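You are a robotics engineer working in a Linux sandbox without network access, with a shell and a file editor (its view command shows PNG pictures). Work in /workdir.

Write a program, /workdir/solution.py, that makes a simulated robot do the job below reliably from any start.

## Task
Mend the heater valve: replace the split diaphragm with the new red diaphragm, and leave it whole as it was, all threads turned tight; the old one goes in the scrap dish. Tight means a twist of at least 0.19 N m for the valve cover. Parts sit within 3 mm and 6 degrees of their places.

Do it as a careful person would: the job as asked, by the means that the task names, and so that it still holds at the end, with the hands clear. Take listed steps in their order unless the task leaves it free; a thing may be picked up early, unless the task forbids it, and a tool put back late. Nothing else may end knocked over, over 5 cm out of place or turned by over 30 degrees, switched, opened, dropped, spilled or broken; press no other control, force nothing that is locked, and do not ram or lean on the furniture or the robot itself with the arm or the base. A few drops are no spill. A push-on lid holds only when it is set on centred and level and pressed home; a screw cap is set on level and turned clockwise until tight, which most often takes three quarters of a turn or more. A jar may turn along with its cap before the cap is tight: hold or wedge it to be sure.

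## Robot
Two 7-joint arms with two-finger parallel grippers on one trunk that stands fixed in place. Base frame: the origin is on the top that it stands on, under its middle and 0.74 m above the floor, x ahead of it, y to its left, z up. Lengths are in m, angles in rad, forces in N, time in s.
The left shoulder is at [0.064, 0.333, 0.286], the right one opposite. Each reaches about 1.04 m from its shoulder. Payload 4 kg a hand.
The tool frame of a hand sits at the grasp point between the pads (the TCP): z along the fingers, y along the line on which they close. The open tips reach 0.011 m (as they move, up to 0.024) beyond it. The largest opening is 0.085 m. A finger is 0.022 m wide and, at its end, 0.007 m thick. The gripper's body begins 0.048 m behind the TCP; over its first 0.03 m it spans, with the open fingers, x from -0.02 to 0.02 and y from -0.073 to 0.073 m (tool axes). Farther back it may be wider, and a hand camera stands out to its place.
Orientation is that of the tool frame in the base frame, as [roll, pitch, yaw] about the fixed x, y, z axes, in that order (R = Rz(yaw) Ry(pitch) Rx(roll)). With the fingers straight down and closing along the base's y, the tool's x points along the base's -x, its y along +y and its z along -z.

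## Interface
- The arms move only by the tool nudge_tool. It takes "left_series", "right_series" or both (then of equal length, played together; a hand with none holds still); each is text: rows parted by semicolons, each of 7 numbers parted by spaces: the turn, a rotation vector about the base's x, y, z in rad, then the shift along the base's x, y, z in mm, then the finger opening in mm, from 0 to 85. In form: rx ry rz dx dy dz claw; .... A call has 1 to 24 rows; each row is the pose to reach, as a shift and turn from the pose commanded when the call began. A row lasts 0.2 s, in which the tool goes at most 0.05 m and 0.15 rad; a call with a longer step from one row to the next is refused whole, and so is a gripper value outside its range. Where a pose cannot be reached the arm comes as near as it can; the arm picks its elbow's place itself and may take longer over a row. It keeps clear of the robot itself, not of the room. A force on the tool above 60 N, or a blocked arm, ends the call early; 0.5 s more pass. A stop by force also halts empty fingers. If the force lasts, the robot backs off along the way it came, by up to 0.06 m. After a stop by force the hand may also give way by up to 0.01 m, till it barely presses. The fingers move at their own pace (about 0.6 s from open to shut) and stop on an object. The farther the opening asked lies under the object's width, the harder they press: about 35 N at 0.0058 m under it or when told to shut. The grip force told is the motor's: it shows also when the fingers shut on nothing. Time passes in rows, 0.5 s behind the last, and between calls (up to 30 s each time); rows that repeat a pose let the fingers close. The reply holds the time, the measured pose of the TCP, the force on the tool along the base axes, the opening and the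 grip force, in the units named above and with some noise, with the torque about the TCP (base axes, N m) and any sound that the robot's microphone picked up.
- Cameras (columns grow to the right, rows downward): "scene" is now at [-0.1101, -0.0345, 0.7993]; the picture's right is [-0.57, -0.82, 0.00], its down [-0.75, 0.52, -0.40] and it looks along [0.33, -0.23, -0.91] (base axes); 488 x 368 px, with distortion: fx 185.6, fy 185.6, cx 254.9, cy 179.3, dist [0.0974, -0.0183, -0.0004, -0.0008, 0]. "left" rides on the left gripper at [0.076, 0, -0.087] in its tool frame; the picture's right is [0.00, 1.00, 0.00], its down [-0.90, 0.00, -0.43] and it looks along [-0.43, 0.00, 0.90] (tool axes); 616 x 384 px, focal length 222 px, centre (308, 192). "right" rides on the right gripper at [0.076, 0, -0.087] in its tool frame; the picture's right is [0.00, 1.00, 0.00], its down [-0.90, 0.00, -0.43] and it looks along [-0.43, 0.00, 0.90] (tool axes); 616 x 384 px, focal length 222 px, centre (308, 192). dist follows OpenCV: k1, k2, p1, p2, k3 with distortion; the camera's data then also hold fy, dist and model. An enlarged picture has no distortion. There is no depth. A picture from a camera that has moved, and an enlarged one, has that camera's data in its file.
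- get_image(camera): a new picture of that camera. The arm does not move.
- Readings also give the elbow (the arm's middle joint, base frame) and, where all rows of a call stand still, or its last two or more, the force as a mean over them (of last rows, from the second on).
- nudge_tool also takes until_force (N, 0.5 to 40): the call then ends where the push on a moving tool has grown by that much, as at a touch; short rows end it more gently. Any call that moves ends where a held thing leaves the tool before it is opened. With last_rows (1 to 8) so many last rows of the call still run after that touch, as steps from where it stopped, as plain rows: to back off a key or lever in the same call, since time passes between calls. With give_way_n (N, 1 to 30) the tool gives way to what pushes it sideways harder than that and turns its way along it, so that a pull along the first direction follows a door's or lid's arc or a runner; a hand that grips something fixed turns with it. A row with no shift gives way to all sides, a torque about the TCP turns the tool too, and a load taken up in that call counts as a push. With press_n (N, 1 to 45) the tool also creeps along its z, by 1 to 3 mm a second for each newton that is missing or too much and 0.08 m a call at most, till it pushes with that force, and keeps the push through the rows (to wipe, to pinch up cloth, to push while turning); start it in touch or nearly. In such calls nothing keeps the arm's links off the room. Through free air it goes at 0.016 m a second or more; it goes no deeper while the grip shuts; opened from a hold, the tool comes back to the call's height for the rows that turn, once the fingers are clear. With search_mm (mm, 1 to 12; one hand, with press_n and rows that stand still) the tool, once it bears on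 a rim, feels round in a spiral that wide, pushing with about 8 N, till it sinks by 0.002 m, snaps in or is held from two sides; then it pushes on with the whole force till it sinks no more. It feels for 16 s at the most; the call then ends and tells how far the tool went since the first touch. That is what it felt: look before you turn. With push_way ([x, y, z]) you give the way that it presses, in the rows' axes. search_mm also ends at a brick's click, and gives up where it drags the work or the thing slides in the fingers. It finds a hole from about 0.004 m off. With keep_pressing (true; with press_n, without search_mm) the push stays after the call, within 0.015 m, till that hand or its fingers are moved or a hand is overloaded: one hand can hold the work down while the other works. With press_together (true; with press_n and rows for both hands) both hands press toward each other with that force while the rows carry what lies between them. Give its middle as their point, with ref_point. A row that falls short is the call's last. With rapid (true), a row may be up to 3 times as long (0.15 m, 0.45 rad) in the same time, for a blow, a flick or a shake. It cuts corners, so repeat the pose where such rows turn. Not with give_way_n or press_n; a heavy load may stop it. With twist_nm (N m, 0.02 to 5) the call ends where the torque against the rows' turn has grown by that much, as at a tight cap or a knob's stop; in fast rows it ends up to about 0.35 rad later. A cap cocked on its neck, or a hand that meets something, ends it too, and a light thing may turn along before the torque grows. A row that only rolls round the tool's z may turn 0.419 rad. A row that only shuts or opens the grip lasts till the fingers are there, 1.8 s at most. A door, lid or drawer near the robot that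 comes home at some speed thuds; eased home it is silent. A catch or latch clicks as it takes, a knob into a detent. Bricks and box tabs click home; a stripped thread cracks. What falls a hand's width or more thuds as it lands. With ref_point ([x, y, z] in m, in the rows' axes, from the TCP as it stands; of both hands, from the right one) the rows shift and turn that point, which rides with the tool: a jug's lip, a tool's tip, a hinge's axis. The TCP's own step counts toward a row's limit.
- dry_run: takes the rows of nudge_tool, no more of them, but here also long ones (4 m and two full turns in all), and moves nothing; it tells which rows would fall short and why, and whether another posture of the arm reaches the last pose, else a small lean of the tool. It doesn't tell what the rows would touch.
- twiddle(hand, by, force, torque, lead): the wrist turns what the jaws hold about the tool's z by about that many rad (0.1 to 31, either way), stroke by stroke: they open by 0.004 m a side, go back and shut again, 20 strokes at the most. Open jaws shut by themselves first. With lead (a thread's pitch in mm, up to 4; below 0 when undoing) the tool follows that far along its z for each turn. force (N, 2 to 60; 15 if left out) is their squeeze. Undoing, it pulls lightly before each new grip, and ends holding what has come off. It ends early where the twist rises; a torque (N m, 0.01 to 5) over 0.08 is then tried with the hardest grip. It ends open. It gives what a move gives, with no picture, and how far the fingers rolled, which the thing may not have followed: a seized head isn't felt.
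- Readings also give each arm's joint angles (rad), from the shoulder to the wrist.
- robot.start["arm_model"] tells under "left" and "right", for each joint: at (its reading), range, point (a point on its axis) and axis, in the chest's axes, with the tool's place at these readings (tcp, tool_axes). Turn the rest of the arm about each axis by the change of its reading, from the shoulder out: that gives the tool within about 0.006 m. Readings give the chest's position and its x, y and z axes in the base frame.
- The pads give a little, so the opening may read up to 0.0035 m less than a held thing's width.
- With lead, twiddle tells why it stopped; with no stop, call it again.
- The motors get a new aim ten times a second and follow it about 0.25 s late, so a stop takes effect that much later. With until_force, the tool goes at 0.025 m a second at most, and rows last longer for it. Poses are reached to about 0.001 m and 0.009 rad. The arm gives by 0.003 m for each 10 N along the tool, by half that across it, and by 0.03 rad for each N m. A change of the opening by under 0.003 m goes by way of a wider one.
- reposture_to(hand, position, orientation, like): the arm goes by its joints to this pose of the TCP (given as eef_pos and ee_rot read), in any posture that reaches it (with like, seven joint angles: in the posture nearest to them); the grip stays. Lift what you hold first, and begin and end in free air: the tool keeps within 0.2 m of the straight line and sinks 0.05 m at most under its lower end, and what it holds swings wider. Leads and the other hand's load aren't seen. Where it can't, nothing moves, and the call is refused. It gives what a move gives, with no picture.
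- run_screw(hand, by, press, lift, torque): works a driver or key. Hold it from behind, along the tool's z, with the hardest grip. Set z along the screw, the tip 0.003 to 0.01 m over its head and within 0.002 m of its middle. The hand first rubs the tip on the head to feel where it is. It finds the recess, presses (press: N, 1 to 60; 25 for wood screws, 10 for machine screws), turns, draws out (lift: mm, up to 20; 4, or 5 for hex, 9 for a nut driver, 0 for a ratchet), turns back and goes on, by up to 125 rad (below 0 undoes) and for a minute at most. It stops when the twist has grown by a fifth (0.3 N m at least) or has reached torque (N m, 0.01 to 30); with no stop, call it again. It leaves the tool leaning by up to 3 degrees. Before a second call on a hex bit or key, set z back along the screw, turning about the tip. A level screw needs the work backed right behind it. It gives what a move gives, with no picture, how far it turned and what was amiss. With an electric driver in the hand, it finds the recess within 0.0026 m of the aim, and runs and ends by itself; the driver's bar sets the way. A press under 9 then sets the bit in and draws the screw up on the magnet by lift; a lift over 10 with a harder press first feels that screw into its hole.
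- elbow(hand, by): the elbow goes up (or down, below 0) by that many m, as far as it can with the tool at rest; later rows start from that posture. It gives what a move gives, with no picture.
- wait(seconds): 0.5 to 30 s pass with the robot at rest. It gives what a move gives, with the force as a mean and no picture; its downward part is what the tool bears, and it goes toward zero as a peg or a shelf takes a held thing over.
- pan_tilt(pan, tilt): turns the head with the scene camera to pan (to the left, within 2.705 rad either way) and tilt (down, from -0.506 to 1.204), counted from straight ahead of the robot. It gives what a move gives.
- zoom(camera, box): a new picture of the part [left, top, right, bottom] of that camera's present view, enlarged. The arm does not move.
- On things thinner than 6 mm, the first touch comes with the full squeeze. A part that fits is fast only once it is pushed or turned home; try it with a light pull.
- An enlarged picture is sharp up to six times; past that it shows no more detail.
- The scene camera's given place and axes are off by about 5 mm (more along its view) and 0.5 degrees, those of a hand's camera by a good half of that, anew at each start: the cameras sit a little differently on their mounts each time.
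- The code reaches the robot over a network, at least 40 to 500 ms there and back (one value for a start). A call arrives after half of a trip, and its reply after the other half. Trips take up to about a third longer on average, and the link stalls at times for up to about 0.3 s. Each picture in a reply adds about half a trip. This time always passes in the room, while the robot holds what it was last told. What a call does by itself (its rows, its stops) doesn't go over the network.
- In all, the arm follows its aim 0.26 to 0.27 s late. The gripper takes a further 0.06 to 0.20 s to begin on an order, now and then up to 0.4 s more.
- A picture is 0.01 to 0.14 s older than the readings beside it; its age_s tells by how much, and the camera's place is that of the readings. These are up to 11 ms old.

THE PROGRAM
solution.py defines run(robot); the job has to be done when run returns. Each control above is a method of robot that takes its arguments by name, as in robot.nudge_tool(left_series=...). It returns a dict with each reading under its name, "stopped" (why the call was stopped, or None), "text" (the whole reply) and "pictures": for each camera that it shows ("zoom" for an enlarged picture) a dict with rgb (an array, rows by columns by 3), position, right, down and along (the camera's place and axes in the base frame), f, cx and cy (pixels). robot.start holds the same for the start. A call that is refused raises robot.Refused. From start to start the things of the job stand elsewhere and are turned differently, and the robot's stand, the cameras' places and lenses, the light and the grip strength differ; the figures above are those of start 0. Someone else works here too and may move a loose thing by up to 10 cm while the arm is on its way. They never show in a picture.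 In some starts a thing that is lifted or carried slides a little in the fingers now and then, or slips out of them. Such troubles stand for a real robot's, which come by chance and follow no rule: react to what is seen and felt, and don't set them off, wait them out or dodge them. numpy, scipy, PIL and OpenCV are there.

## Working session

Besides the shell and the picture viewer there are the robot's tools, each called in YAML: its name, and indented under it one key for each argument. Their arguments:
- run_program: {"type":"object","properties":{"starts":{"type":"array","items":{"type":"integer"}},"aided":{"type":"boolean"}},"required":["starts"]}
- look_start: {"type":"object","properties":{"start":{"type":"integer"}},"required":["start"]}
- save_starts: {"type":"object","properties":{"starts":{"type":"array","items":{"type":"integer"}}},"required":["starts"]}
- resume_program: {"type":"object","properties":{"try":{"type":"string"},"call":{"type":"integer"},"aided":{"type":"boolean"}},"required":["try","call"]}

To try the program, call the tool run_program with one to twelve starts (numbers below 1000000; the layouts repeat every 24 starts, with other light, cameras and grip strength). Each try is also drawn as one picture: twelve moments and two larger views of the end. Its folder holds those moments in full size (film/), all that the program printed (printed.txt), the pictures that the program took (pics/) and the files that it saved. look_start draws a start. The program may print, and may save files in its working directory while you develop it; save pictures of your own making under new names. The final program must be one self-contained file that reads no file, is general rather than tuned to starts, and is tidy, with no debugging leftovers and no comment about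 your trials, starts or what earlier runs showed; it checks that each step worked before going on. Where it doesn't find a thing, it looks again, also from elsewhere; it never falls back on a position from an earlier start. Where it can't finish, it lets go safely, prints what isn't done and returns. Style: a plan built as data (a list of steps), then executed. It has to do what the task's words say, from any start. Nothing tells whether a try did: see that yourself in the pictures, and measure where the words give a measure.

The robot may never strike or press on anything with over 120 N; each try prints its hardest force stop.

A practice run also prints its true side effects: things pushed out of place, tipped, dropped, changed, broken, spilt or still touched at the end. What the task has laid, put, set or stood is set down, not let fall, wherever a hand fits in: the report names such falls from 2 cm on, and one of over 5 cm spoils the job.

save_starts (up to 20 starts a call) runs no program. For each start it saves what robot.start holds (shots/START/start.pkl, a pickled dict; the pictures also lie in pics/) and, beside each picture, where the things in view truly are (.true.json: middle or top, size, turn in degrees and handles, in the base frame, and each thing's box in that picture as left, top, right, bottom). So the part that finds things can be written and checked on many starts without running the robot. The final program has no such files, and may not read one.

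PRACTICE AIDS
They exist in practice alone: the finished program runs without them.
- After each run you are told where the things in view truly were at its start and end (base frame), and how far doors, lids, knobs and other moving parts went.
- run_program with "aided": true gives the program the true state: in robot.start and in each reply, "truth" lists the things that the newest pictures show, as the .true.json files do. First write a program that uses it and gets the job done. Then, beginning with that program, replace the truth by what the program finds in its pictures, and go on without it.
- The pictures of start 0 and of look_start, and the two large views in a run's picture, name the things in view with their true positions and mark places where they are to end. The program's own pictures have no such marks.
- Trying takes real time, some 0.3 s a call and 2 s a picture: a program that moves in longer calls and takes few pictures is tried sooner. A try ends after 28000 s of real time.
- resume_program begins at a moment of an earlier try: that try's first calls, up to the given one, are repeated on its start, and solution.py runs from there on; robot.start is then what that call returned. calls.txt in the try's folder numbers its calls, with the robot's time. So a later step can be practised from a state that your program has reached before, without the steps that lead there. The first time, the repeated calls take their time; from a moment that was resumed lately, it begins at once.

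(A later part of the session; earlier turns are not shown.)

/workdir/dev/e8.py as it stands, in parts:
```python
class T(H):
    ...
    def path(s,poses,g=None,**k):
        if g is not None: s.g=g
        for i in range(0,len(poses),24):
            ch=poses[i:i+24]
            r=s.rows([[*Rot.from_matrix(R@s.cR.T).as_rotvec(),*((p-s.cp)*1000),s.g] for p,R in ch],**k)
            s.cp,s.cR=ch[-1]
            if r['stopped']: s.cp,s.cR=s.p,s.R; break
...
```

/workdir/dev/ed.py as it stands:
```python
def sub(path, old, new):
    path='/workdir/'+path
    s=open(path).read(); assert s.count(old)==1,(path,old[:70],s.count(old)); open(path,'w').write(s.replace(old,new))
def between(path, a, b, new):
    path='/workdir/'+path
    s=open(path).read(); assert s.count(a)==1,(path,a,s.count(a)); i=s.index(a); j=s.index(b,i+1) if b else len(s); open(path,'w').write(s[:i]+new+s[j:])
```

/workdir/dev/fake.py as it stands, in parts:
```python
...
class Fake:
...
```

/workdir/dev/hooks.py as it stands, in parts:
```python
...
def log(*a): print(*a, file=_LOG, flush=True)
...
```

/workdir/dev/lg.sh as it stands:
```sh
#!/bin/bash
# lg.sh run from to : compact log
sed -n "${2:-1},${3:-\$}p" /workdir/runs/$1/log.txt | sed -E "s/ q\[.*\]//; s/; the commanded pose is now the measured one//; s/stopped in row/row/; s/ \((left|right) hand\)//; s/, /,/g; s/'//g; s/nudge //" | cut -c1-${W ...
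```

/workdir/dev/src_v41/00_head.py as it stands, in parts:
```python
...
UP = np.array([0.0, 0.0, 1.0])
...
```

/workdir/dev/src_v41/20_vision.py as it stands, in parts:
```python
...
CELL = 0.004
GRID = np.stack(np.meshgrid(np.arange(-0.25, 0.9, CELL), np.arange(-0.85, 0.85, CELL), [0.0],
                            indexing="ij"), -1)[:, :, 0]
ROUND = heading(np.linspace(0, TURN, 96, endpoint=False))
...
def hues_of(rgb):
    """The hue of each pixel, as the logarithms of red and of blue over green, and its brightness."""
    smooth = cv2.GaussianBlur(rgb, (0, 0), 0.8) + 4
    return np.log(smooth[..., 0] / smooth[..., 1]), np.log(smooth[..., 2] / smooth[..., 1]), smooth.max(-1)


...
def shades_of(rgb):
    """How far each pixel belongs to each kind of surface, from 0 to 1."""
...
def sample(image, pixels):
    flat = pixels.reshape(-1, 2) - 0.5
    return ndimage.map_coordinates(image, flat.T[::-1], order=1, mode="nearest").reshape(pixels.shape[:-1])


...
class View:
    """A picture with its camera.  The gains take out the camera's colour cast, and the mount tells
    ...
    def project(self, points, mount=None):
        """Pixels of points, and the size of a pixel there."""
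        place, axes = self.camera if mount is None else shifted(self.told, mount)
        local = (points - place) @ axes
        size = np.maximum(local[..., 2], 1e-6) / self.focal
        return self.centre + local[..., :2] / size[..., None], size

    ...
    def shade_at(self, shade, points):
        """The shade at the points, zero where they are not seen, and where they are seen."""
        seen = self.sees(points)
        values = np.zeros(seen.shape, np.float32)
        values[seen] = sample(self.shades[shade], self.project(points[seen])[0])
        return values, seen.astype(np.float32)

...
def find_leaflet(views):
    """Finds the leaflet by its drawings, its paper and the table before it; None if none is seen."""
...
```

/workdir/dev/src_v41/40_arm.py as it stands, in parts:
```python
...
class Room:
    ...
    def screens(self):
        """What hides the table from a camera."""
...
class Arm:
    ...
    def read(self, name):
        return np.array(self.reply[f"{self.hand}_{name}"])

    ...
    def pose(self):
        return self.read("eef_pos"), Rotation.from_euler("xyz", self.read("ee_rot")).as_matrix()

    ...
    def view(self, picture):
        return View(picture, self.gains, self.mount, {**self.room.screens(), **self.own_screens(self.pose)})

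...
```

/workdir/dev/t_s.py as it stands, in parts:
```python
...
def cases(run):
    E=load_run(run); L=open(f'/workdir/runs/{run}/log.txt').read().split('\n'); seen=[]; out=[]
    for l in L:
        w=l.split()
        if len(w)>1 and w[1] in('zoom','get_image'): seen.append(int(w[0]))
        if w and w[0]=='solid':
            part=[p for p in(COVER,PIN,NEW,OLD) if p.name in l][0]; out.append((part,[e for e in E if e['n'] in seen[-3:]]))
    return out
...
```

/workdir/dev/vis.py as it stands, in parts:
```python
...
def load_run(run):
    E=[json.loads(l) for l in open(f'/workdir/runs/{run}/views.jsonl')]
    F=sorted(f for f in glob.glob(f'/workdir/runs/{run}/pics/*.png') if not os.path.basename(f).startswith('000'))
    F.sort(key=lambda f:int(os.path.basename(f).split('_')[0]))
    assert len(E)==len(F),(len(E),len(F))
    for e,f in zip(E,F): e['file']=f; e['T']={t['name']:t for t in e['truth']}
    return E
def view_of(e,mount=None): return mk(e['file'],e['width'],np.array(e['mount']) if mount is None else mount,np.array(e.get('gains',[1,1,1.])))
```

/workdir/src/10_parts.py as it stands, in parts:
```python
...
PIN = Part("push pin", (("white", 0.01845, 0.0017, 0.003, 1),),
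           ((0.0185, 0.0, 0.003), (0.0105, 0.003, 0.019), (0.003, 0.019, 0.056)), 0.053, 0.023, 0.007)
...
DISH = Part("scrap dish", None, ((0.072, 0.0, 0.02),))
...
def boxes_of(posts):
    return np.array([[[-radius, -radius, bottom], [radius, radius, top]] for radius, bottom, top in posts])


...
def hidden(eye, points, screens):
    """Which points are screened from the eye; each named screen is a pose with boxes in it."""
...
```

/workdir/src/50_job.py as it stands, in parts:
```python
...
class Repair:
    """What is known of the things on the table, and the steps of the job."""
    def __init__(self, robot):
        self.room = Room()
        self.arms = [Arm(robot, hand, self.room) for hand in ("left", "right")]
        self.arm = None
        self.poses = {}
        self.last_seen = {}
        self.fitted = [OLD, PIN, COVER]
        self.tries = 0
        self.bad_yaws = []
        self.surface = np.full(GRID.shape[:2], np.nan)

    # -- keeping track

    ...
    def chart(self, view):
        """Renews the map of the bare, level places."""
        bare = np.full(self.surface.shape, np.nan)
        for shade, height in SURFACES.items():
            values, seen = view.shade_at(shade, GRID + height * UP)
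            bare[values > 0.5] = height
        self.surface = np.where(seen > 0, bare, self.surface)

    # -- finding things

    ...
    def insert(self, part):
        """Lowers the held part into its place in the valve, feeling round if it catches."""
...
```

```bash
cd /workdir && n=$(grep -n "DROPPED push" runs/044_start356/log.txt | cut -d: -f1); W=200 dev/lg.sh 044_start356 $n $((n+95))
```

```text
## DROPPED push pin [28.7,-35.2,0.0] [0.369,0.113,0.019] 88
!! Trouble(DEV dropped) [fit_in,_insert]
  332 l x2  t697.0 p[344.4,210.6,146.2] y-97 l-0.2 F[-0.8,0.0,-0.2] M[0.0,-0.05,-0.03]  w0.0528 g0.0 
  333 l x3  t698.4 p[343.8,210.9,170.1] y-97 l-0.3 F[-0.8,-0.2,0.1] M[0.01,-0.01,0.01]  w0.0528 g0.0 
== fit the push pin
  334 l x12  t701.7 p[345.6,210.3,111.3] y-30 l9.5 F[0.8,-0.2,-0.7] M[0.01,0.01,-0.04]  w0.0528 g0.1 
  335 zoom left
    fit push pin  q0.65 at[359.7,196.1,17.3] tilt67.4 err[-9.3,83.1,26.3] T88 
    spot push pin -> None 0.2s
  336 l x15  t706.2 p[360.6,195.8,164.5] y60 l-0.4 F[0.1,-0.3,-0.4] M[0.01,-0.06,-0.01]  w0.0528 g0.1 
  337 zoom left
    fit push pin  q0.01 at[356.5,196.2,11.3] tilt67.3 err[-12.5,83.2,20.3] T88 
    fit push pin  q0.00 at[357.3,191.6,17.8] tilt1.2 err[-11.7,78.6,26.8] T88 
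  338 l x18  t712.6 p[377.0,262.0,103.7] y-28 l-37.8 F[0.6,0.4,-0.5] M[-0.01,-0.01,-0.02]  w0.0528 g0.0 
  339 zoom left
    fit push pin  q0.21 at[343.2,187.3,29.6] tilt70.3 err[-25.8,74.3,38.6] T88 
    spot push pin -> None 0.1s
  340 get_image left
    spot push pin -> [354.0,110.0,4.0] 0.2s
  341 l x12  t717.8 p[355.1,110.4,114.0] y0 l-0.4 F[0.1,0.7,-0.2] M[-0.06,0.01,0.0]  w0.0528 g0.1 
  342 zoom left
    fit push pin  q0.11 at[368.2,100.3,10.9] tilt50.3 err[-0.8,-12.7,19.9] T88 
    spot push pin -> [354.0,134.0,4.0] 0.1s
    fit push pin  q0.47 at[369.7,127.9,45.2] tilt42.5 err[0.7,14.9,54.2] T88 
  343 l x16  t722.5 p[369.7,127.5,192.4] y90 l-0.3 F[-0.8,-0.2,0.2] M[-0.02,0.0,0.03]  w0.0528 g0.0 
  344 zoom left
    fit push pin  q0.05 at[368.5,128.4,42.0] tilt42.0 err[-0.5,15.4,51.0] T88 
    fit push pin  q0.05 at[368.5,128.3,42.0] tilt41.6 err[-0.5,15.3,51.0] T88 
  345 l x20  t728.8 p[389.8,202.4,142.7] y-31 l-31.1 F[-0.1,-0.4,0.4] M[0.04,0.02,0.0]  w0.0528 g0.2 
  346 zoom left
    fit push pin  q0.30 at[367.1,134.1,50.1] tilt40.3 err[-1.9,21.1,59.1] T88 
    spot push pin -> [354.0,122.0,4.0] 0.2s
    fit push pin  q0.44 at[340.8,108.5,-15.8] tilt29.2 err[-28.2,-4.5,-6.8] T88 
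  347 get_image left
    spot push pin -> [354.0,118.0,4.0] 0.2s
  348 l x8  t733.5 p[354.5,117.8,114.1] y-7 l-0.3 F[-0.4,0.4,-0.4] M[0.01,0.01,-0.01]  w0.0528 g0.0 
  349 zoom left
    fit push pin  q0.31 at[356.1,124.3,20.0] tilt2.6 err[-12.9,11.3,29.0] T88 
    spot push pin -> [354.0,134.0,4.0] 0.1s
    fit push pin  q0.45 at[369.0,127.9,45.5] tilt41.5 err[0.0,14.9,54.5] T88 
  350 get_image left
    spot push pin -> [354.0,134.0,4.0] 0.2s
!! Trouble(the push pin could not be measured) [fit_in,pick_up,approach]
  351 l x2  t736.1 p[353.6,118.2,113.9] y-7 l-0.3 F[-0.2,0.3,0.5] M[-0.01,0.01,0.0]  w0.0528 g0.0 
  352 l x6  t738.0 p[353.9,117.9,170.5] y-7 l-0.4 F[0.1,-0.2,-0.2] M[0.0,-0.01,-0.01]  w0.0528 g0.1 
== fit the push pin
  353 l x14  t741.7 p[387.9,248.9,181.5] y82 l28.4 F[-0.1,0.2,0.1] M[-0.06,0.05,0.01]  w0.0851 g0.0 
  354 get_image left
  355 l x17  t746.5 p[471.2,62.3,181.1] y-33 l28.3 F[-1.3,0.2,-0.4] M[0.03,-0.03,0.01]  w0.0851 g0.1 
  356 get_image left
  357 l x22  t753.1 p[268.0,61.7,181.2] y-148 l28.5 F[-0.1,0.0,-0.4] M[-0.02,0.03,0.0]  w0.0851 g0.0 
  358 get_image left
    solid push pin s0.05 at[450.4,413.7,4.5] axis[ 0.06 -0.23  0.97] tilt14 mid[452.0,407.4,31.7] T[0.369,0.113,0.019] 88 2s
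    solid push pin s0.45 at[357.2,139.3,19.0] axis[ 0.43 -0.9   0.04] tilt88 mid[369.3,114.1,20.0] T[0.369,0.113,0.019] 88 2s
    solid push pin s0.36 at[355.8,133.8,27.6] axis[ 0.67 -0.61 -0.43] tilt115 mid[374.6,116.8,15.7] T[0.369,0.113,0.019] 88 2s
    solid push pin s0.29 at[356.7,123.3,15.9] axis[0.31 0.73 0.6 ] tilt53 mid[365.4,143.9,32.8] T[0.369,0.113,0.019] 88 2s
    solid push pin s0.17 at[322.3,408.9,3.8] axis[ 0.   -0.23  0.97] tilt13 mid[322.3,402.3,31.0] T[0.369,0.113,0.019] 88 2s
  359 l x6  t765.1 p[329.2,99.4,124.9] y-148 l28.5 F[-0.3,-0.5,0.1] M[-0.03,0.01,0.01]  w0.0851 g0.0 
  360 zoom left
  361 l x17  t770.3 p[400.7,99.9,124.8] y-34 l28.2 F[0.0,-0.1,0.8] M[0.01,0.01,0.02]  w0.0851 g0.1 
  362 zoom left
  363 l x17  t774.9 p[371.7,164.6,125.5] y81 l28.3 F[-0.8,0.1,0.8] M[-0.02,-0.01,0.0]  w0.0851 g0.2 
  364 zoom left
    solid push pin s0.60 at[356.6,138.3,19.5] axis[ 0.47 -0.88  0.05] tilt87 mid[369.6,113.6,20.8] T[0.369,0.113,0.019] 88 2s
  365 get_image left
    free_place push pin -> [0.27 0.09 0.  ] 1.0s
  366 l x8  t781.0 p[358.1,137.3,104.4] y118 l-3.1 F[1.0,-0.2,-0.1] M[-0.02,0.02,0.04]  w0.0567 g0.0 
  367 l x1  t781.9 p[357.4,135.5,101.6] y118 l-3.2 F[0.6,0.5,0.2] M[0.0,0.02,0.01]  w0.0567 g0.0 
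  368 l x18 {until_force: 5} t786.3 p[357.5,136.1,36.3] y118 l-3.2 F[-0.4,0.0,0.3] M[0.01,0.03,-0.03]  w0.0567 g0.2 STOP row 18: the force on the tool changed by as much as was asked; the commanded po
!! Trouble(the fingers met something on the way to the fallen push pin) [fit_in,pick_up,find_again,stand_up]
  369 l x2  t787.4 p[357.4,136.0,36.6] y118 l-3.2 F[0.2,1.2,0.3] M[0.01,-0.03,0.01]  w0.0567 g0.0 
  370 l x14  t790.9 p[357.5,136.4,170.7] y118 l-3.0 F[-1.2,-0.4,1.3] M[-0.01,-0.03,-0.03]  w0.0567 g0.2 
  371 l x6  t792.8 p[357.3,136.1,380.5] y118 l-2.9 F[-0.1,-0.2,0.2] M[-0.03,0.03,0.01]  w0.0567 g0.0 
  372 repos l x1 {hand: left,position: [0.36931167961356337,0.4938760262677414,0.38],orientation: [3.141592653589793,0.0,0.4875954681095407],like: [np.float64(-0.48759546810954074),0.1,0.0,1.5,0.0,1.5
== fit the push pin
  373 l x24  t805.4 p[369.3,160.7,137.4] y87 l-51.7 F[0.1,-0.1,-0.6] M[-0.01,-0.03,0.0]  w0.0567 g0.0 
  374 l x3  t806.8 p[347.7,127.3,137.2] y100 l-61.0 F[-0.2,0.5,0.2] M[-0.02,-0.01,0.04]  w0.0567 g0.0 
  375 l x2  t807.8 p[347.0,127.0,137.1] y100 l-61.0 F[-0.2,-0.6,-0.7] M[-0.03,-0.03,0.05]  w0.0567 g0.1 
!! Trouble(the arm did not get there (None)) [fit_in,pick_up,approach,travel]
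  376 l x2  t808.9 p[347.0,127.1,137.0] y100 l-61.0 F[1.3,-0.5,-0.4] M[0.04,0.0,0.01]  w0.0567 g0.0 
  377 l x4  t809.8 p[347.7,126.5,142.3] y100 l-60.2 F[-0.1,0.1,-0.1] M[0.02,-0.01,0.01]  w0.0567 g0.0 
== fit the push pin
  378 l x14  t813.6 p[372.8,258.1,181.4] y81 l28.7 F[-0.5,-0.3,0.4] M[0.03,-0.03,-0.01]  w0.0848 g0.1 
  379 get_image left
  380 l x17  t818.4 p[458.1,72.0,179.9] y-33 l28.7 F[0.4,0.0,-0.8] M[0.0,0.01,0.02]  w0.0848 g0.1 
  381 get_image left
  382 l x21  t824.7 p[255.0,71.5,180.2] y-148 l28.7 F[-1.1,0.2,-0.1] M[-0.04,-0.03,-0.02]  w0.0848 g0.0 
  383 l x1  t825.6 p[254.8,73.3,181.4] y-147 l28.5 F[0.2,0.4,0.2] M[0.0,0.04,-0.02]  w0.0848 g0.1 
  384 get_image left
    solid push pin s0.12 at[479.7,374.0,56.4] axis[-0.06  0.53 -0.84] tilt148 mid[478.0,388.9,32.8] T[0.369,0.113,0.019] 88 2s
    solid push pin s0.44 at[357.2,139.4,19.4] axis[ 0.43 -0.9   0.01] tilt89 mid[369.2,114.1,19.8] T[0.369,0.113,0.019] 88 2s
    solid push pin s0.44 at[357.2,139.1,18.9] axis[ 0.43 -0.9   0.04] tilt88 mid[369.2,113.9,20.0] T[0.369,0.113,0.019] 88 2s
    solid push pin s0.30 at[360.1,123.7,14.2] axis[0.1  0.71 0.69] tilt46 mid[362.9,143.7,33.6] T[0.369,0.113,0.019] 88 2s
    solid push pin s0.11 at[370.1,416.3,16.1] axis[-0.49 -0.7   0.51] tilt59 mid[356.3,396.6,30.4] T[0.369,0.113,0.019] 88 2s
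  385 l x6  t837.5 p[328.1,101.0,124.4] y-148 l28.7 F[0.5,0.9,0.4] M[-0.02,-0.04,0.02]  w0.0848 g0.1 
  386 l x1  t838.4 p[329.5,99.1,124.7] y-149 l28.6 F[-1.1,-0.8,0.6] M[-0.01,-0.03,0.0]  w0.0848 g0.1 
```

View /workdir/runs/044_start356/film.png

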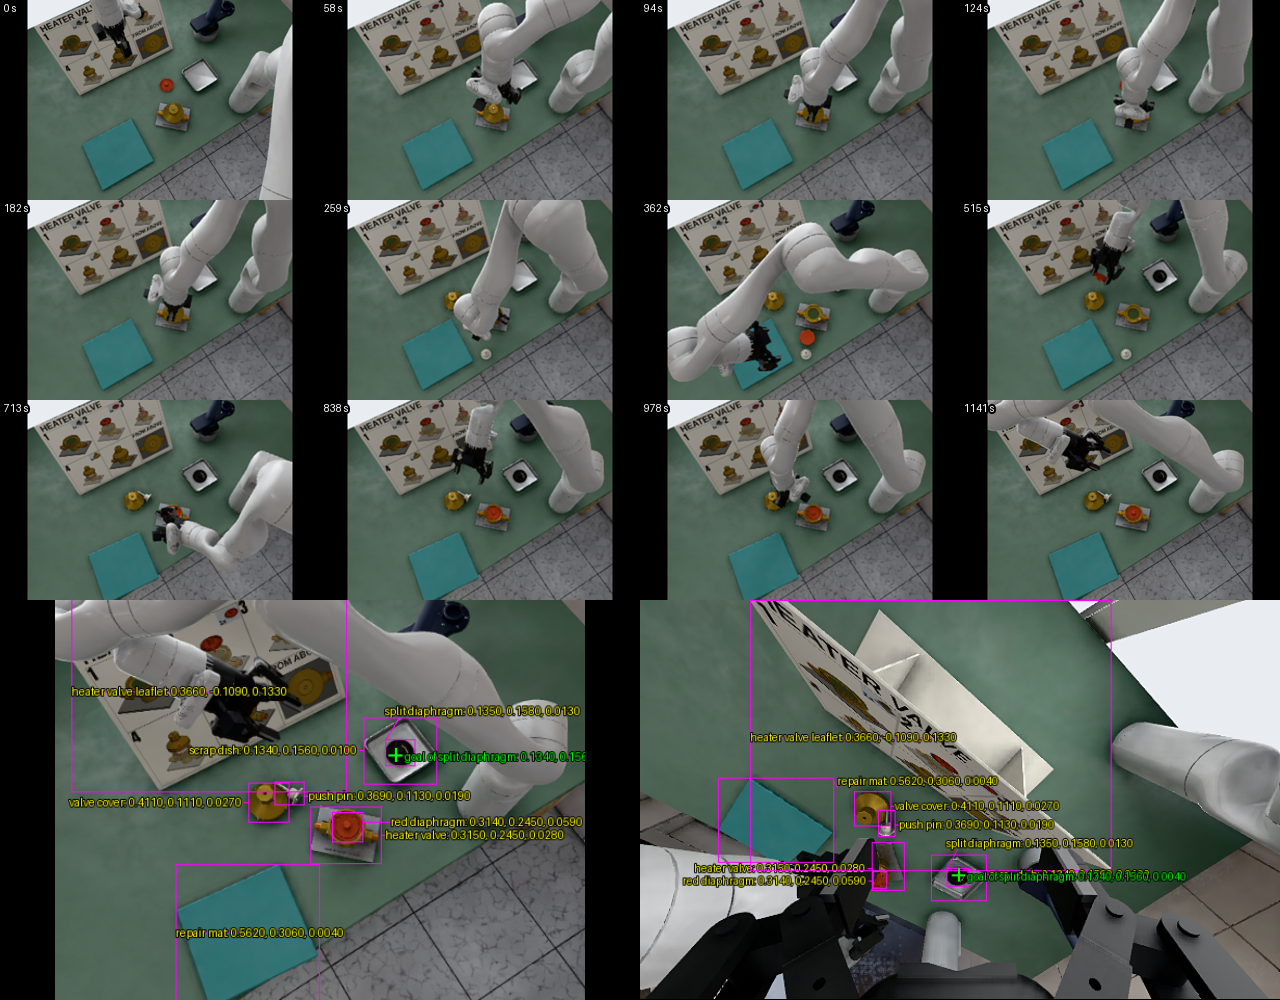

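```bash
cd /workdir && cat > /tmp/p9.py <<'EOF'
import sys,re; sys.path.insert(0,'/workdir/dev')
from vis import *
from PIL import Image
rows=[]
for s in sys.argv[1:]:
    run='044_start'+s; E=load_run(run); L=open(f'/workdir/runs/{run}/log.txt').read().split('\n')
    i0=[i for i,l in enumerate(L) if 'DROPPED push' in l][0]
    i=[i for i,l in enumerate(L) if i>i0 and 'solid' in l][0]
    ns=[int(l.split()[0]) for l in L[i0:i] if 'get_image' in l][-3:]
    ims=[]
    for e in E:
        if e['n'] in ns:
            v=view_of(e); im=v.rgb.clip(0,255).astype(np.uint8).copy(); c=np.array(e['T']['push pin']['centre']); p=v.project(c)[0].astype(int).clip([70,50],[616-70,384-50])
            r,b,l=hues_of(v.rgb)
            w=(np.clip(128+600*(r-b),0,255)*(v.shades['white']>0.3)).astype(np.uint8)
            w=cv2.applyColorMap(w,cv2.COLORMAP_JET)[...,::-1]*(v.shades['white']>0.3)[...,None].astype(np.uint8)
            ims+= [cv2.resize(np.ascontiguousarray(x[p[1]-50:p[1]+50,p[0]-70:p[0]+70]),(238,170),interpolation=cv2.INTER_CUBIC) for x in (im,w)]
    rows.append(np.hstack(ims))
Image.fromarray(np.vstack(rows)).save('/tmp/p1.png')
EOF
python3 /tmp/p9.py 346 350 352 353 354 358 357; ls runs | grep 044
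```

```text
044_start346
044_start348
044_start349
044_start350
044_start351
044_start352
044_start353
044_start354
044_start355
044_start356
044_start357
044_start358
```

View /tmp/p1.png

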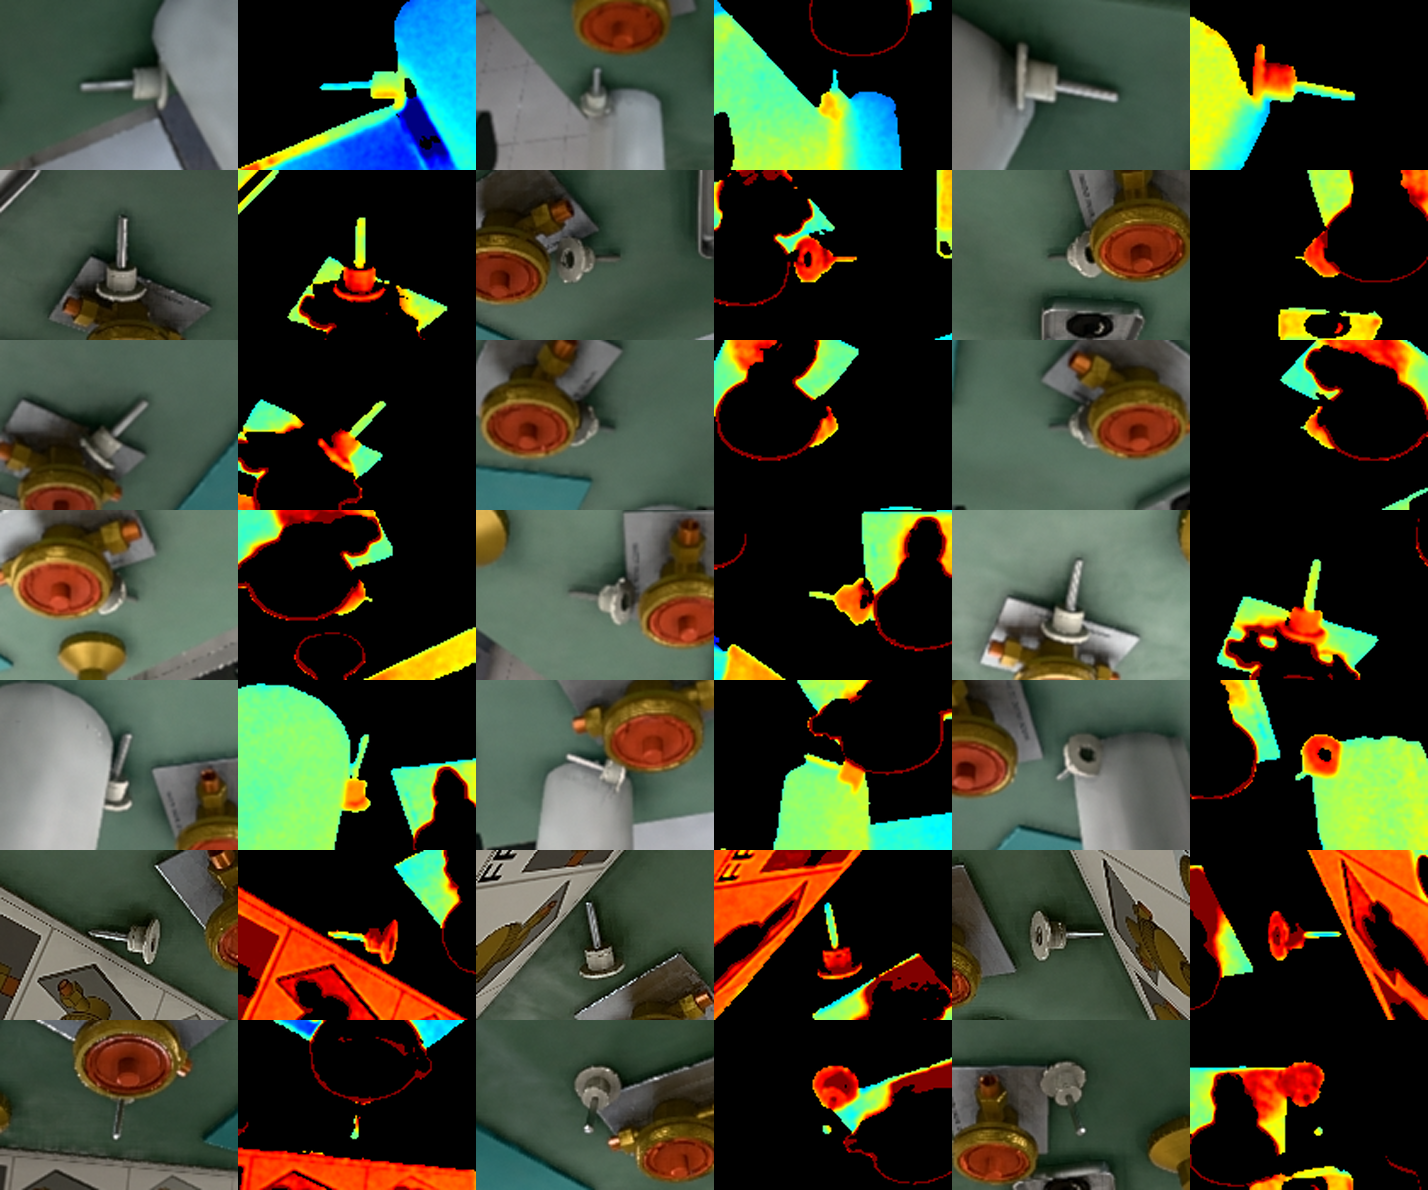

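```bash
cd /workdir && grep -l "pin slipped" runs/*/printed.txt | while read f; do d=$(dirname $f); echo "$d: $(grep -c 'pin slipped' $f) | $(tr '\n' '|' < $f | cut -c1-330)"; done; echo; ls runs | wc -l; echo red; grep -l "red diaphragm slipped" runs/*/printed.txt | wc -l; echo old;  grep -l "split diaphragm slipped" runs/*/printed.txt | wc -l; echo cover;  grep -l "cover slipped" runs/*/printed.txt | wc -l
```

```text
runs/016_start37: 1 | unscrew the cover: the valve cover does not come away|put the push pin aside: the push pin slipped out of the fingers|fit the push pin: the push pin is not seen in the fingers|fit the push pin: the push pin is not seen in the fingers|fit the push pin: the push pin is not seen in the fingers|fit the push pin: the push pin is not 
runs/032_start83: 1 | fit the push pin: the push pin slipped out of the fingers|The valve is mended.|
runs/038_start323: 1 | fit the push pin: the push pin slipped out of the fingers|The valve is mended.|
runs/039_start328: 1 | put the push pin aside: the push pin slipped out of the fingers|The valve is mended.|
runs/041_start78: 1 | fit the push pin: the push pin is not between the fingers|fit the push pin: the push pin slipped out of the fingers|The valve is mended.|

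223
red
4
old
6
cover
9
```

```bash
cd /workdir && for k in "cover slipped" "split diaphragm slipped" "red diaphragm slipped"; do grep -l "$k" runs/*/printed.txt | while read f; do d=$(dirname $f); echo "$d: $(tr '\n' '|' < $f | cut -c1-260) ... $(tail -1 $f | cut -c1-60)"; done; echo; done; cat dev/drop.py dev/drop2.py
```

```text
runs/016_start38: unscrew the cover: the valve cover does not come away|put the cover aside: the valve cover slipped out of the fingers|put the cover aside: the valve cover could not be measured|put the cover aside: the valve cover could not be measured|put the cover aside: the ... Not done: put the cover aside; put the push pin aside; lay t
runs/017_start37: lay the split diaphragm in the scrap dish: the split diaphragm slipped out of the fingers|fit the push pin: the push pin is not between the fingers|screw the cover on tight: the valve cover does not go in|screw the cover on tight: the valve cover slipped out o ... The valve is mended.
runs/018_start57: unscrew the cover: the valve cover slipped out of the fingers|put the cover aside: the valve cover slipped out of the fingers|put the cover aside: the valve cover does not come away|put the cover aside: the valve cover does not come away|put the cover aside: t ... Not done: put the cover aside; put the push pin aside; lay t
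runs/023_start49: unscrew the cover: the valve cover slipped out of the fingers|unscrew the cover: the valve cover does not come away|tip valve cover: DEV tipped valve cover|tip valve cover: the valve cover could not be measured|tip push pin: DEV tipped push pin|tip push pin: t ... The valve is mended.
runs/024_start70: unscrew the cover: the valve cover slipped out of the fingers|unscrew the cover: the valve cover does not come away|screw the cover tight: the cover does not get tight|screw the cover tight: the cover does not get tight|screw the cover tight: the cover does no ... The valve is mended.
runs/026_start69: unscrew the cover: the valve cover slipped out of the fingers|unscrew the cover: the valve cover does not come away|fit the push pin: the push pin does not go in|The valve is mended.| ... The valve is mended.
runs/027_start69: unscrew the cover: DEV dropped|unscrew the cover: the valve cover does not come away|set the cover on: the valve cover slipped out of the fingers|The valve is mended.| ... The valve is mended.
runs/032_start72: unscrew the cover: the valve cover slipped out of the fingers|unscrew the cover: the valve cover does not come away|The valve is mended.| ... The valve is mended.
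runs/035_start209: put the cover aside: the valve cover slipped out of the fingers|The valve is mended.| ... The valve is mended.

runs/017_start37: lay the split diaphragm in the scrap dish: the split diaphragm slipped out of the fingers|fit the push pin: the push pin is not between the fingers|screw the cover on tight: the valve cover does not go in|screw the cover on tight: the valve cover slipped out o ... The valve is mended.
runs/018_start48: lay the split diaphragm in the scrap dish: the split diaphragm slipped out of the fingers|lay the split diaphragm in the scrap dish: the split diaphragm slipped out of the fingers|fit the red diaphragm: the red diaphragm is not between the fingers|The valve is ... The valve is mended.
runs/024_start61: lay the split diaphragm in the scrap dish: the split diaphragm slipped out of the fingers|The valve is mended.| ... The valve is mended.
runs/026_start71: lay the split diaphragm in the scrap dish: the split diaphragm slipped out of the fingers|The valve is mended.| ... The valve is mended.
runs/043_start343: lay the split diaphragm in the scrap dish: the split diaphragm slipped out of the fingers|The valve is mended.| ... The valve is mended.
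runs/043_start347: lay the split diaphragm in the scrap dish: the split diaphragm slipped out of the fingers|The valve is mended.| ... The valve is mended.

runs/033_start93: fit the red diaphragm: the red diaphragm slipped out of the fingers|The valve is mended.| ... The valve is mended.
runs/038_start314: fit the red diaphragm: the red diaphragm slipped out of the fingers|The valve is mended.| ... The valve is mended.
runs/042_start78: fit the push pin: dragged on purpose|fit the push pin: the push pin does not sit right|set the cover on: the push pin does not sit right|set the cover on: the push pin does not sit right|set the cover on: the push pin does not sit right|set the cover on: the p ... The valve is mended.
runs/043_start346: fit the red diaphragm: the red diaphragm slipped out of the fingers|fit the red diaphragm: there is no clear way|fit the red diaphragm: there is no clear way|fit the red diaphragm: there is no clear way|fit the red diaphragm: there is no clear way|fit the red  ... Not done: take the red diaphragm out again; fit the red diap


# ======== development only: knock parts over on purpose to practise standing them up
def _tip(self, part):
    arm = self.arm
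    if part.name not in _DONE:
        _DONE.add(part.name)
        if part is COVER and part in self.fitted: return
        goal = self.approach(part, lambda: self.easiest(part, self.poses[part.name], hold_on(part, 0.6), self.beside(part))[0], TUMBLING, hover_height(part))
        self.take_up(part, compose(invert(self.close_on(part, goal)), self.poses[part.name]))
        ih = arm.in_hand; hold = (0.03 * UP, hand_axes(0.0, -1.4 if part is NEW else -1.0))
        floor = self.free_place(part, hold); arm.held = None
        arm.move(raised(arm.aim, 0.08))
        goal, _ = self.easiest(part, level_at(floor), hold, [part.name])
        try:
            arm.travel(raised(goal, 0.05)); arm.move(raised(arm.aim, -0.06), step=0.003, until_force=3)
        finally:
            arm.lost = part; arm.fingers(WIDE_OPEN); arm.move(raised(arm.aim, 0.08))
        raise Trouble('DEV tipped ' + part.name)
    self.put_aside(part)
_DONE = set()
_t3 = lambda p: ('tip ' + p.name, _step('tip ' + p.name, _tip), p)
PLAN = PLAN[:4] + [_t3(COVER), PLAN[4], _t3(PIN), _t3(NEW)]

# ======== development only: let the cover fall back on the valve once; measure the breakaway twist at the end
_lc = Repair.lift_clear; _ONCE = []
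def _lift(self, of_valve):
    arm = self.arm
    if not _ONCE:
        _ONCE.append(1); arm.move(raised(arm.aim, 0.01)); arm.fingers(0.04); log('DROPPED')
        arm.lost, arm.held = arm.held, None
        raise Trouble('DEV dropped')
    _lc(self, of_valve)
Repair.lift_clear = _lift
_rg = Repair.regrip
def _regrip(self, *a):
    r = _rg(self, *a)
    if OLD in self.fitted: self.arm.look(); log('yaw', _T['heater valve']['yaw'], _T['valve cover']['yaw'], _T['valve cover']['centre'], _T['valve cover']['tilt'])
    return r
Repair.regrip = _regrip
def _break(self):
    arm = self.arm; start, _ = self.grip_cover(1); log('BREAK'); start = arm.pose
    for k in range(1, 9):
        arm.play([self.screwed(start, 0.03 * k)] * 4, **FIRM_PRESS); arm.twist_about(self.centre)
    arm.fingers(0.055); arm.rise_to(0.2)
PLAN = PLAN[:4]
```

```bash
cd /workdir && ls shots | tr '\n' ' '; cat dev/data.py; sed -n 1,40p dev/fake.py; ls runs/044_start350/pics | head -8; cat runs/044_start350/pics/000_left.json
```

```text
0 1 10 11 12 13 14 15 16 17 18 19 2 20 21 22 23 3 4 5 6 7 8 9 import json,glob,os,pickle,numpy as np
from PIL import Image
np.set_printoptions(precision=4,suppress=True,linewidth=200)
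def pic(path):
    d=json.load(open(path[:-4]+'.json')); d['rgb']=np.array(Image.open(path).convert('RGB')); return d
LAY={}
def layout(s):
    s%=24
    if s not in LAY:
        T={}
        for c in('scene','left','right'):
            for t in json.load(open(f'/workdir/shots/{s}/pics/000_{c}.true.json'))['things']: T[t['name']]=t
        for f in glob.glob(f'/workdir/runs/013_start{s+24}/printed.txt'):
            l=open(f).read().strip().split('\n')[-1]
            if l.startswith('TRUTH'):
                for k,v in json.loads(l[6:]).items(): T.setdefault(k,v)
        LAY[s]=T
    return LAY[s]
def start(s): return pickle.load(open(f'/workdir/shots/{s}/start.pkl','rb'))
def proj(v,P):
    d=np.asarray(P)-v['position']; z=d@v['along']
    return np.stack([v['cx']+v['f']*(d@v['right'])/z, v['cy']+v['f']*(d@v['down'])/z],-1), z
def sheet(ims,cols,out='/tmp/m.png',scale=1.0):
    import cv2
    ims=[cv2.resize(i,None,fx=scale,fy=scale,interpolation=cv2.INTER_AREA) if scale!=1 else i for i in ims]
    h=max(i.shape[0] for i in ims); w=max(i.shape[1] for i in ims)
    M=np.zeros((h*((len(ims)+cols-1)//cols),w*cols,3),np.uint8)
    for j,i in enumerate(ims):
        if i.ndim==2: i=np.dstack([i]*3)
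        M[j//cols*h:j//cols*h+i.shape[0],j%cols*w:j%cols*w+i.shape[1]]=i
    Image.fromarray(M).save(out)
import pickle,numpy as np
exec(''.join(open(f'/workdir/src/{n}.py').read() for n in('00_head','10_parts','20_vision','40_arm','50_job')))
np.set_printoptions(precision=3,suppress=True,linewidth=200)
class Fake:
    def __init__(s,n): s.start=pickle.load(open(f'/workdir/shots/{n%24}/start.pkl','rb'))
def leaf(mid,deg):
    R=turn_by(np.radians(deg)*UP); return R
def setup(n,hand,idle,iyaw,leafmid,leafdeg,valve):
    J=Repair(Fake(n)); J.arm=J.arms[hand=='right']
    best=None
    for k in range(4):
        R=turn_by(np.radians(leafdeg+90*k)*UP); p=np.array([*leafmid,0])-R@[0,LEAFLET_DEPTH/2,0]
        d=np.array([*valve,0])-p
        if best is None or -(d@R[:,1])>best[0]: best=(-(d@R[:,1]),p,R)
    J.room.leaflet=best[1:]; J.note(SHUT,level_at([*valve,0]))
    cam=np.array(idle)+0.076*heading(np.radians(iyaw))+0.087*UP
    J.room.things['idle hand']=[(*idle[:2],0.08,PARK_HEIGHT-0.015,0.8),(*cam[:2],0.035,cam[2]-0.03,cam[2]+0.1)]
    return J
def put(J,p,y,l):
    a=J.arm; a.aim=(np.array(p),hand_axes(np.radians(y),np.radians(l))); r=a.roll_at(*a.aim)
    a.reply=dict(a.reply); a.reply[a.hand+'_joint angles']=[0]*6+[-r*a.roll_sign]
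if __name__=='__main__':
    for J,p,place,rolls in ((setup(58,'left',[0.353,-0.139,0.38],-53,[0.323,-0.098],177,[0.286,0.266]),([0.4595,0.052,0.191],-35,23),[0.374,0.11,0],[-1.9]),
        (setup(50,'right',[0.36,0.149,0.38],54,[0.338,0.103],-7,[0.263,-0.206]),([0.186,-0.049,0.208],164,11.6),[0.246,-0.066,0],[0])):
        put(J,*p); arm=J.arm; place=np.array(place)
        swing, lean = (grid.ravel() for grid in np.meshgrid(np.linspace(-0.9, 0.9, 7), np.linspace(-0.2, 0.5, 8)))
        axes = hand_axes(arm.bearing(place)[1] + rolls[0] + swing, lean)
        points = place - axes @ (arm.camera[0] + 0.32 * np.array([-0.3, 0, 0.95]))
        st=arm.strain(points, axes, opening=WIDE_OPEN); best = np.argmin(st + 0.3 * np.abs(swing) - 0.5 * lean)
        print(points[best],np.degrees(yaw_and_lean(axes[best])),st[best])
        for b in np.vstack(DETOURS):
            c,P,A=arm.route((points[best],axes[best]),b,0.085); s=arm.strain(P,A,opening=0.085); print(round(s.max(),1),end=" ")
000_left.json
000_left.png
000_right.json
000_right.png
000_scene.json
000_scene.png
005_left.json
005_left.png
{"position": [0.377, -0.0767, 0.4486], "right": [0.0011, 1.0, -0.0019], "down": [0.9027, -0.0002, 0.4301], "along": [0.4301, -0.0021, -0.9027], "f": 221.9, "cx": 308.0, "cy": 192.0, "age_s": 0.025}
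```

save_starts:
  starts: [346,348,349,350,351,352,353,354,355,356,357,358]

```text
shots/346: start.pkl, pics/000_scene.true.json, pics/000_right.true.json, pics/000_left.true.json
shots/348: start.pkl, pics/000_scene.true.json, pics/000_right.true.json, pics/000_left.true.json
shots/349: start.pkl, pics/000_scene.true.json, pics/000_right.true.json, pics/000_left.true.json
shots/350: start.pkl, pics/000_scene.true.json, pics/000_right.true.json, pics/000_left.true.json
shots/351: start.pkl, pics/000_scene.true.json, pics/000_right.true.json, pics/000_left.true.json
shots/352: start.pkl, pics/000_scene.true.json, pics/000_right.true.json, pics/000_left.true.json
shots/353: start.pkl, pics/000_scene.true.json, pics/000_right.true.json, pics/000_left.true.json
shots/354: start.pkl, pics/000_scene.true.json, pics/000_right.true.json, pics/000_left.true.json
shots/355: start.pkl, pics/000_scene.true.json, pics/000_right.true.json, pics/000_left.true.json
shots/356: start.pkl, pics/000_scene.true.json, pics/000_right.true.json, pics/000_left.true.json
shots/357: start.pkl, pics/000_scene.true.json, pics/000_right.true.json, pics/000_left.true.json
shots/358: start.pkl, pics/000_scene.true.json, pics/000_right.true.json, pics/000_left.true.json
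```

```bash
cd /workdir && python3 - <<'EOF'
import sys; sys.path.insert(0,'/workdir/dev')
from ed import sub
sub('src/50_job.py','''        self.surface = np.full(GRID.shape[:2], np.nan)
''','''        self.surface = np.full(GRID.shape[:2], np.nan)
        self.ground = np.zeros(GRID.shape[:2], bool)
''')
sub('src/50_job.py','''        self.surface = np.where(seen > 0, bare, self.surface)
''','''        self.surface = np.where(seen > 0, bare, self.surface)
        self.ground |= np.isfinite(bare)
''')
EOF
sed -i 's/Pool(4)/Pool(2)/' /tmp/c1.py; time python3 /tmp/c1.py 044; df -h /tmp | tail -1; du -sh /tmp/cases
```

```text
[('044_start346', 2), ('044_start348', 0), ('044_start349', 4), ('044_start350', 6), ('044_start351', 4), ('044_start352', 4), ('044_start353', 6), ('044_start354', 4), ('044_start355', 2), ('044_start356', 8), ('044_start357', 4), ('044_start358', 2)]
/dev/vda        252G  6.1G   76G   8% /
423M	/tmp/cases
real	2m47.349s
user	4m52.848s
sys	0m5.087s
```

```bash
cd /workdir && cat > dev/cases.py <<'EOF'
import sys; sys.path.insert(0,'/workdir/dev')
exec(open('/workdir/dev/replay.py').read())
def cases(pattern='*',part=None,kind=None):
    for f in sorted(glob.glob(f'/tmp/cases/{pattern}.pkl')):
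        for c in pickle.load(open(f,'rb')):
            if (part and c['part']!=part) or (kind and c['kind']!=kind): continue
            J=Repair(Fake(int(c['run'].split('start')[1]))); J.arm=J.arms[c['hand']=='right']
            J.ground,J.surface,J.poses,J.room.things,J.room.leaflet,J.last_seen=c['ground'],c['surface'],c['poses'],c['things'],c['leaflet'],c['last']
            J.fitted=[PARTS[x] for x in c['fitted']]
            views=[]
            for d in c['views']:
                v=View.__new__(View); v.__dict__.update(d); v.shades=shades_of(v.rgb); views.append(v)
            yield c,J,PARTS[c['part']],views
def drawn(v,part,pose,im):
    for r,a,b in part.posts:
        P=v.project(pose[0]+np.vstack([r*ROUND[::4]+z*UP for z in (a,b)])@pose[1].T)[0]
        cv2.polylines(im,[cv2.convexHull((np.clip(P,-1e4,1e4)*16-8).astype(np.int32))],True,(255,0,255),1,shift=4)
    return im
EOF
cat > /tmp/c2.py <<'EOF'
exec(open('/workdir/dev/cases.py').read())
def set_off(self, view):
    place, axes = view.camera
    pixels = np.indices(view.rgb.shape[1::-1]).T + 0.5
    rays = np.insert((pixels - view.centre) / view.focal, 2, 1, axis=-1) @ axes.T
    ground = place + rays * place[2] / np.maximum(-rays[..., 2:], 0.01)
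    bare = sample(ndimage.binary_erosion(self.ground).astype(np.float32), (ground[..., 1::-1] - GRID[0, 0, 1::-1]) / CELL + 0.5)
    dish = self.poses[DISH.name], boxes_of([(0.06,0,0.02)])
    view.shades["white"] = view.shades["white"]*bare * ~hidden(place, ground, {**view.screens, 'dish':dish})
    view.shades["vague"] = np.clip(1-view.shades["white"]-view.shades["green"],0,1)
rows=[]; done=set()
for c,J,part,views in cases(part=PIN.name,kind='far'):
    if c['run'] in done: continue
    done.add(c['run']); ims=[]
    for v in views:
        set_off(J,v); p=v.project(np.array(c['t']['centre']))[0].astype(int).clip([70,50],[616-70,384-50])
        w=(np.dstack([v.shades['white']+0.3*v.shades['vague']]*3)*255).astype(np.uint8)
        ims+= [cv2.resize(np.ascontiguousarray(x[p[1]-50:p[1]+50,p[0]-70:p[0]+70]),(210,150),interpolation=cv2.INTER_CUBIC) for x in (v.rgb.clip(0,255).astype(np.uint8),w)]
    rows.append(np.hstack(ims)); print(c['run'],c['t']['centre'],c['t']['tilt'],J.centre)
from PIL import Image
Image.fromarray(np.vstack(rows)).save('/tmp/p1.png')
EOF
python3 /tmp/c2.py
```

```text
044_start346 [0.136, 0.341, 0.011] 106 [0.285 0.268 0.   ]
044_start349 [0.437, 0.052, 0.011] 107 [0.354 0.177 0.   ]
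044_start350 [0.322, -0.358, 0.013] 113 [ 0.344 -0.284  0.   ]
044_start352 [0.295, -0.287, 0.013] 113 [ 0.351 -0.247  0.   ]
044_start353 [0.326, 0.252, 0.013] 113 [0.313 0.18  0.   ]
044_start354 [0.106, 0.305, 0.01] 106 [0.174 0.235 0.   ]
044_start355 [0.344, -0.25, -0.729] 107 [ 0.247 -0.362  0.   ]
044_start356 [0.369, 0.113, 0.019] 88 [0.315 0.246 0.   ]
044_start357 [0.321, -0.298, 0.031] 11 [ 0.285 -0.365  0.   ]
044_start358 [0.328, 0.216, 0.011] 107 [0.231 0.26  0.   ]
```

View /tmp/p1.png

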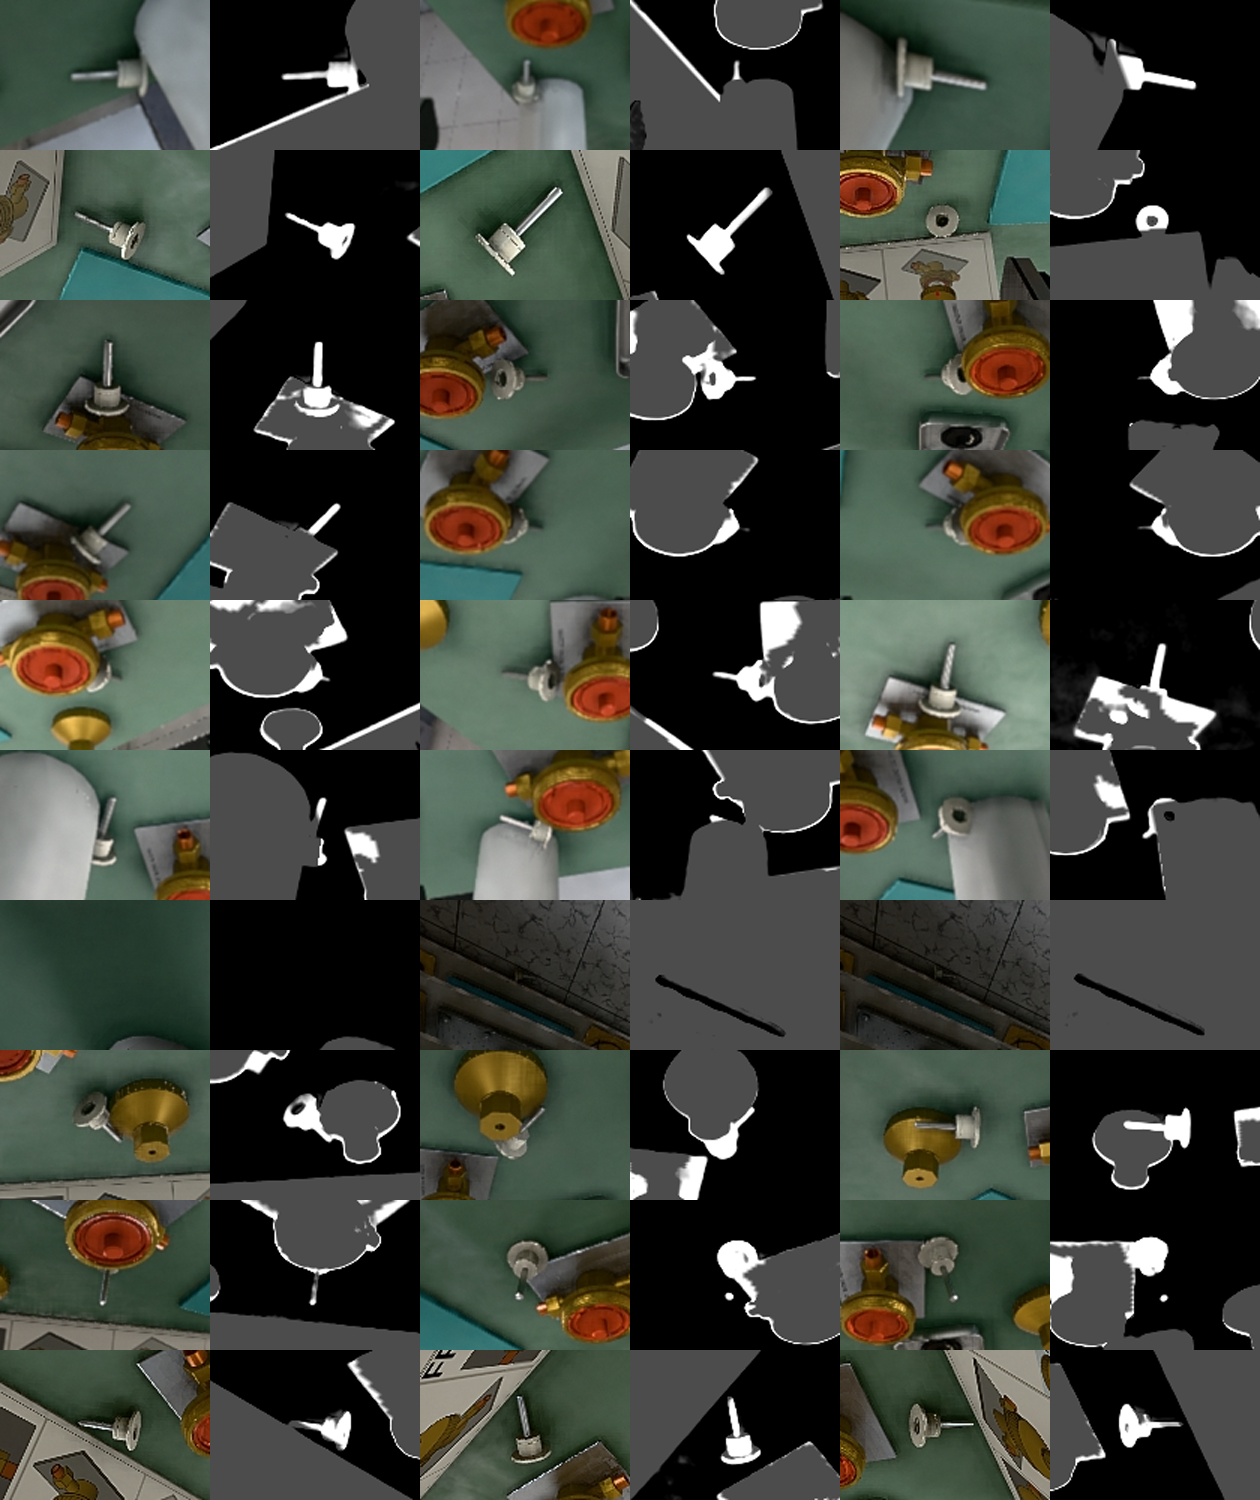

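```bash
cd /workdir && python3 - <<'EOF'
import sys; sys.path.insert(0,'/workdir/dev')
from ed import sub
sub('src/50_job.py','''        self.ground = np.zeros(GRID.shape[:2], bool)
''','''        self.ground = np.zeros(GRID.shape[:2])
''')
sub('src/50_job.py','''        self.ground |= np.isfinite(bare)
''','''        self.ground += view.shade_at("green", GRID)[0] - view.shade_at("white", GRID)[0]
''')
sub('dev/replay.py','''            if m[2]=='get_image': J.chart(view_of(J,e))
''','''            if m[2]=='get_image' and int(m[1]) not in skip: J.chart(view_of(J,e))
''')
sub('dev/replay.py','''    for l in L:
        m=''','''    skip=set()
    for i,l in enumerate(L):
        if l.startswith('    solid') and 'get_image' in L[i-1]: skip|=set([int(x.split()[0]) for x in L[:i] if 'get_image' in x][-3:])
    for l in L:
        m=''')
sub('dev/replay.py','''    J.room.leaflet=find_leaflet([a.first_view for a in J.arms]+first)
''','''    J.room.leaflet=find_leaflet([a.first_view for a in J.arms]+first)
    for a in J.arms: a.first_view.screens.update(J.room.screens()); J.chart(a.first_view)
''')
EOF
time python3 /tmp/c1.py 044
sed -i 's/ndimage.binary_erosion(self.ground)/ndimage.binary_erosion(self.ground>0.5)/; s/view.shades\["white"\]\*bare/view.shades["white"]*(1-ndimage.maximum_filter(view.shades["warm"],5))*bare/' /tmp/c2.py; python3 /tmp/c2.py >/dev/null
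```

```text
[('044_start346', 2), ('044_start348', 0), ('044_start349', 4), ('044_start350', 6), ('044_start351', 4), ('044_start352', 4), ('044_start353', 6), ('044_start354', 4), ('044_start355', 2), ('044_start356', 8), ('044_start357', 4), ('044_start358', 2)]
real	3m15.501s
user	5m53.312s
sys	0m4.306s
```

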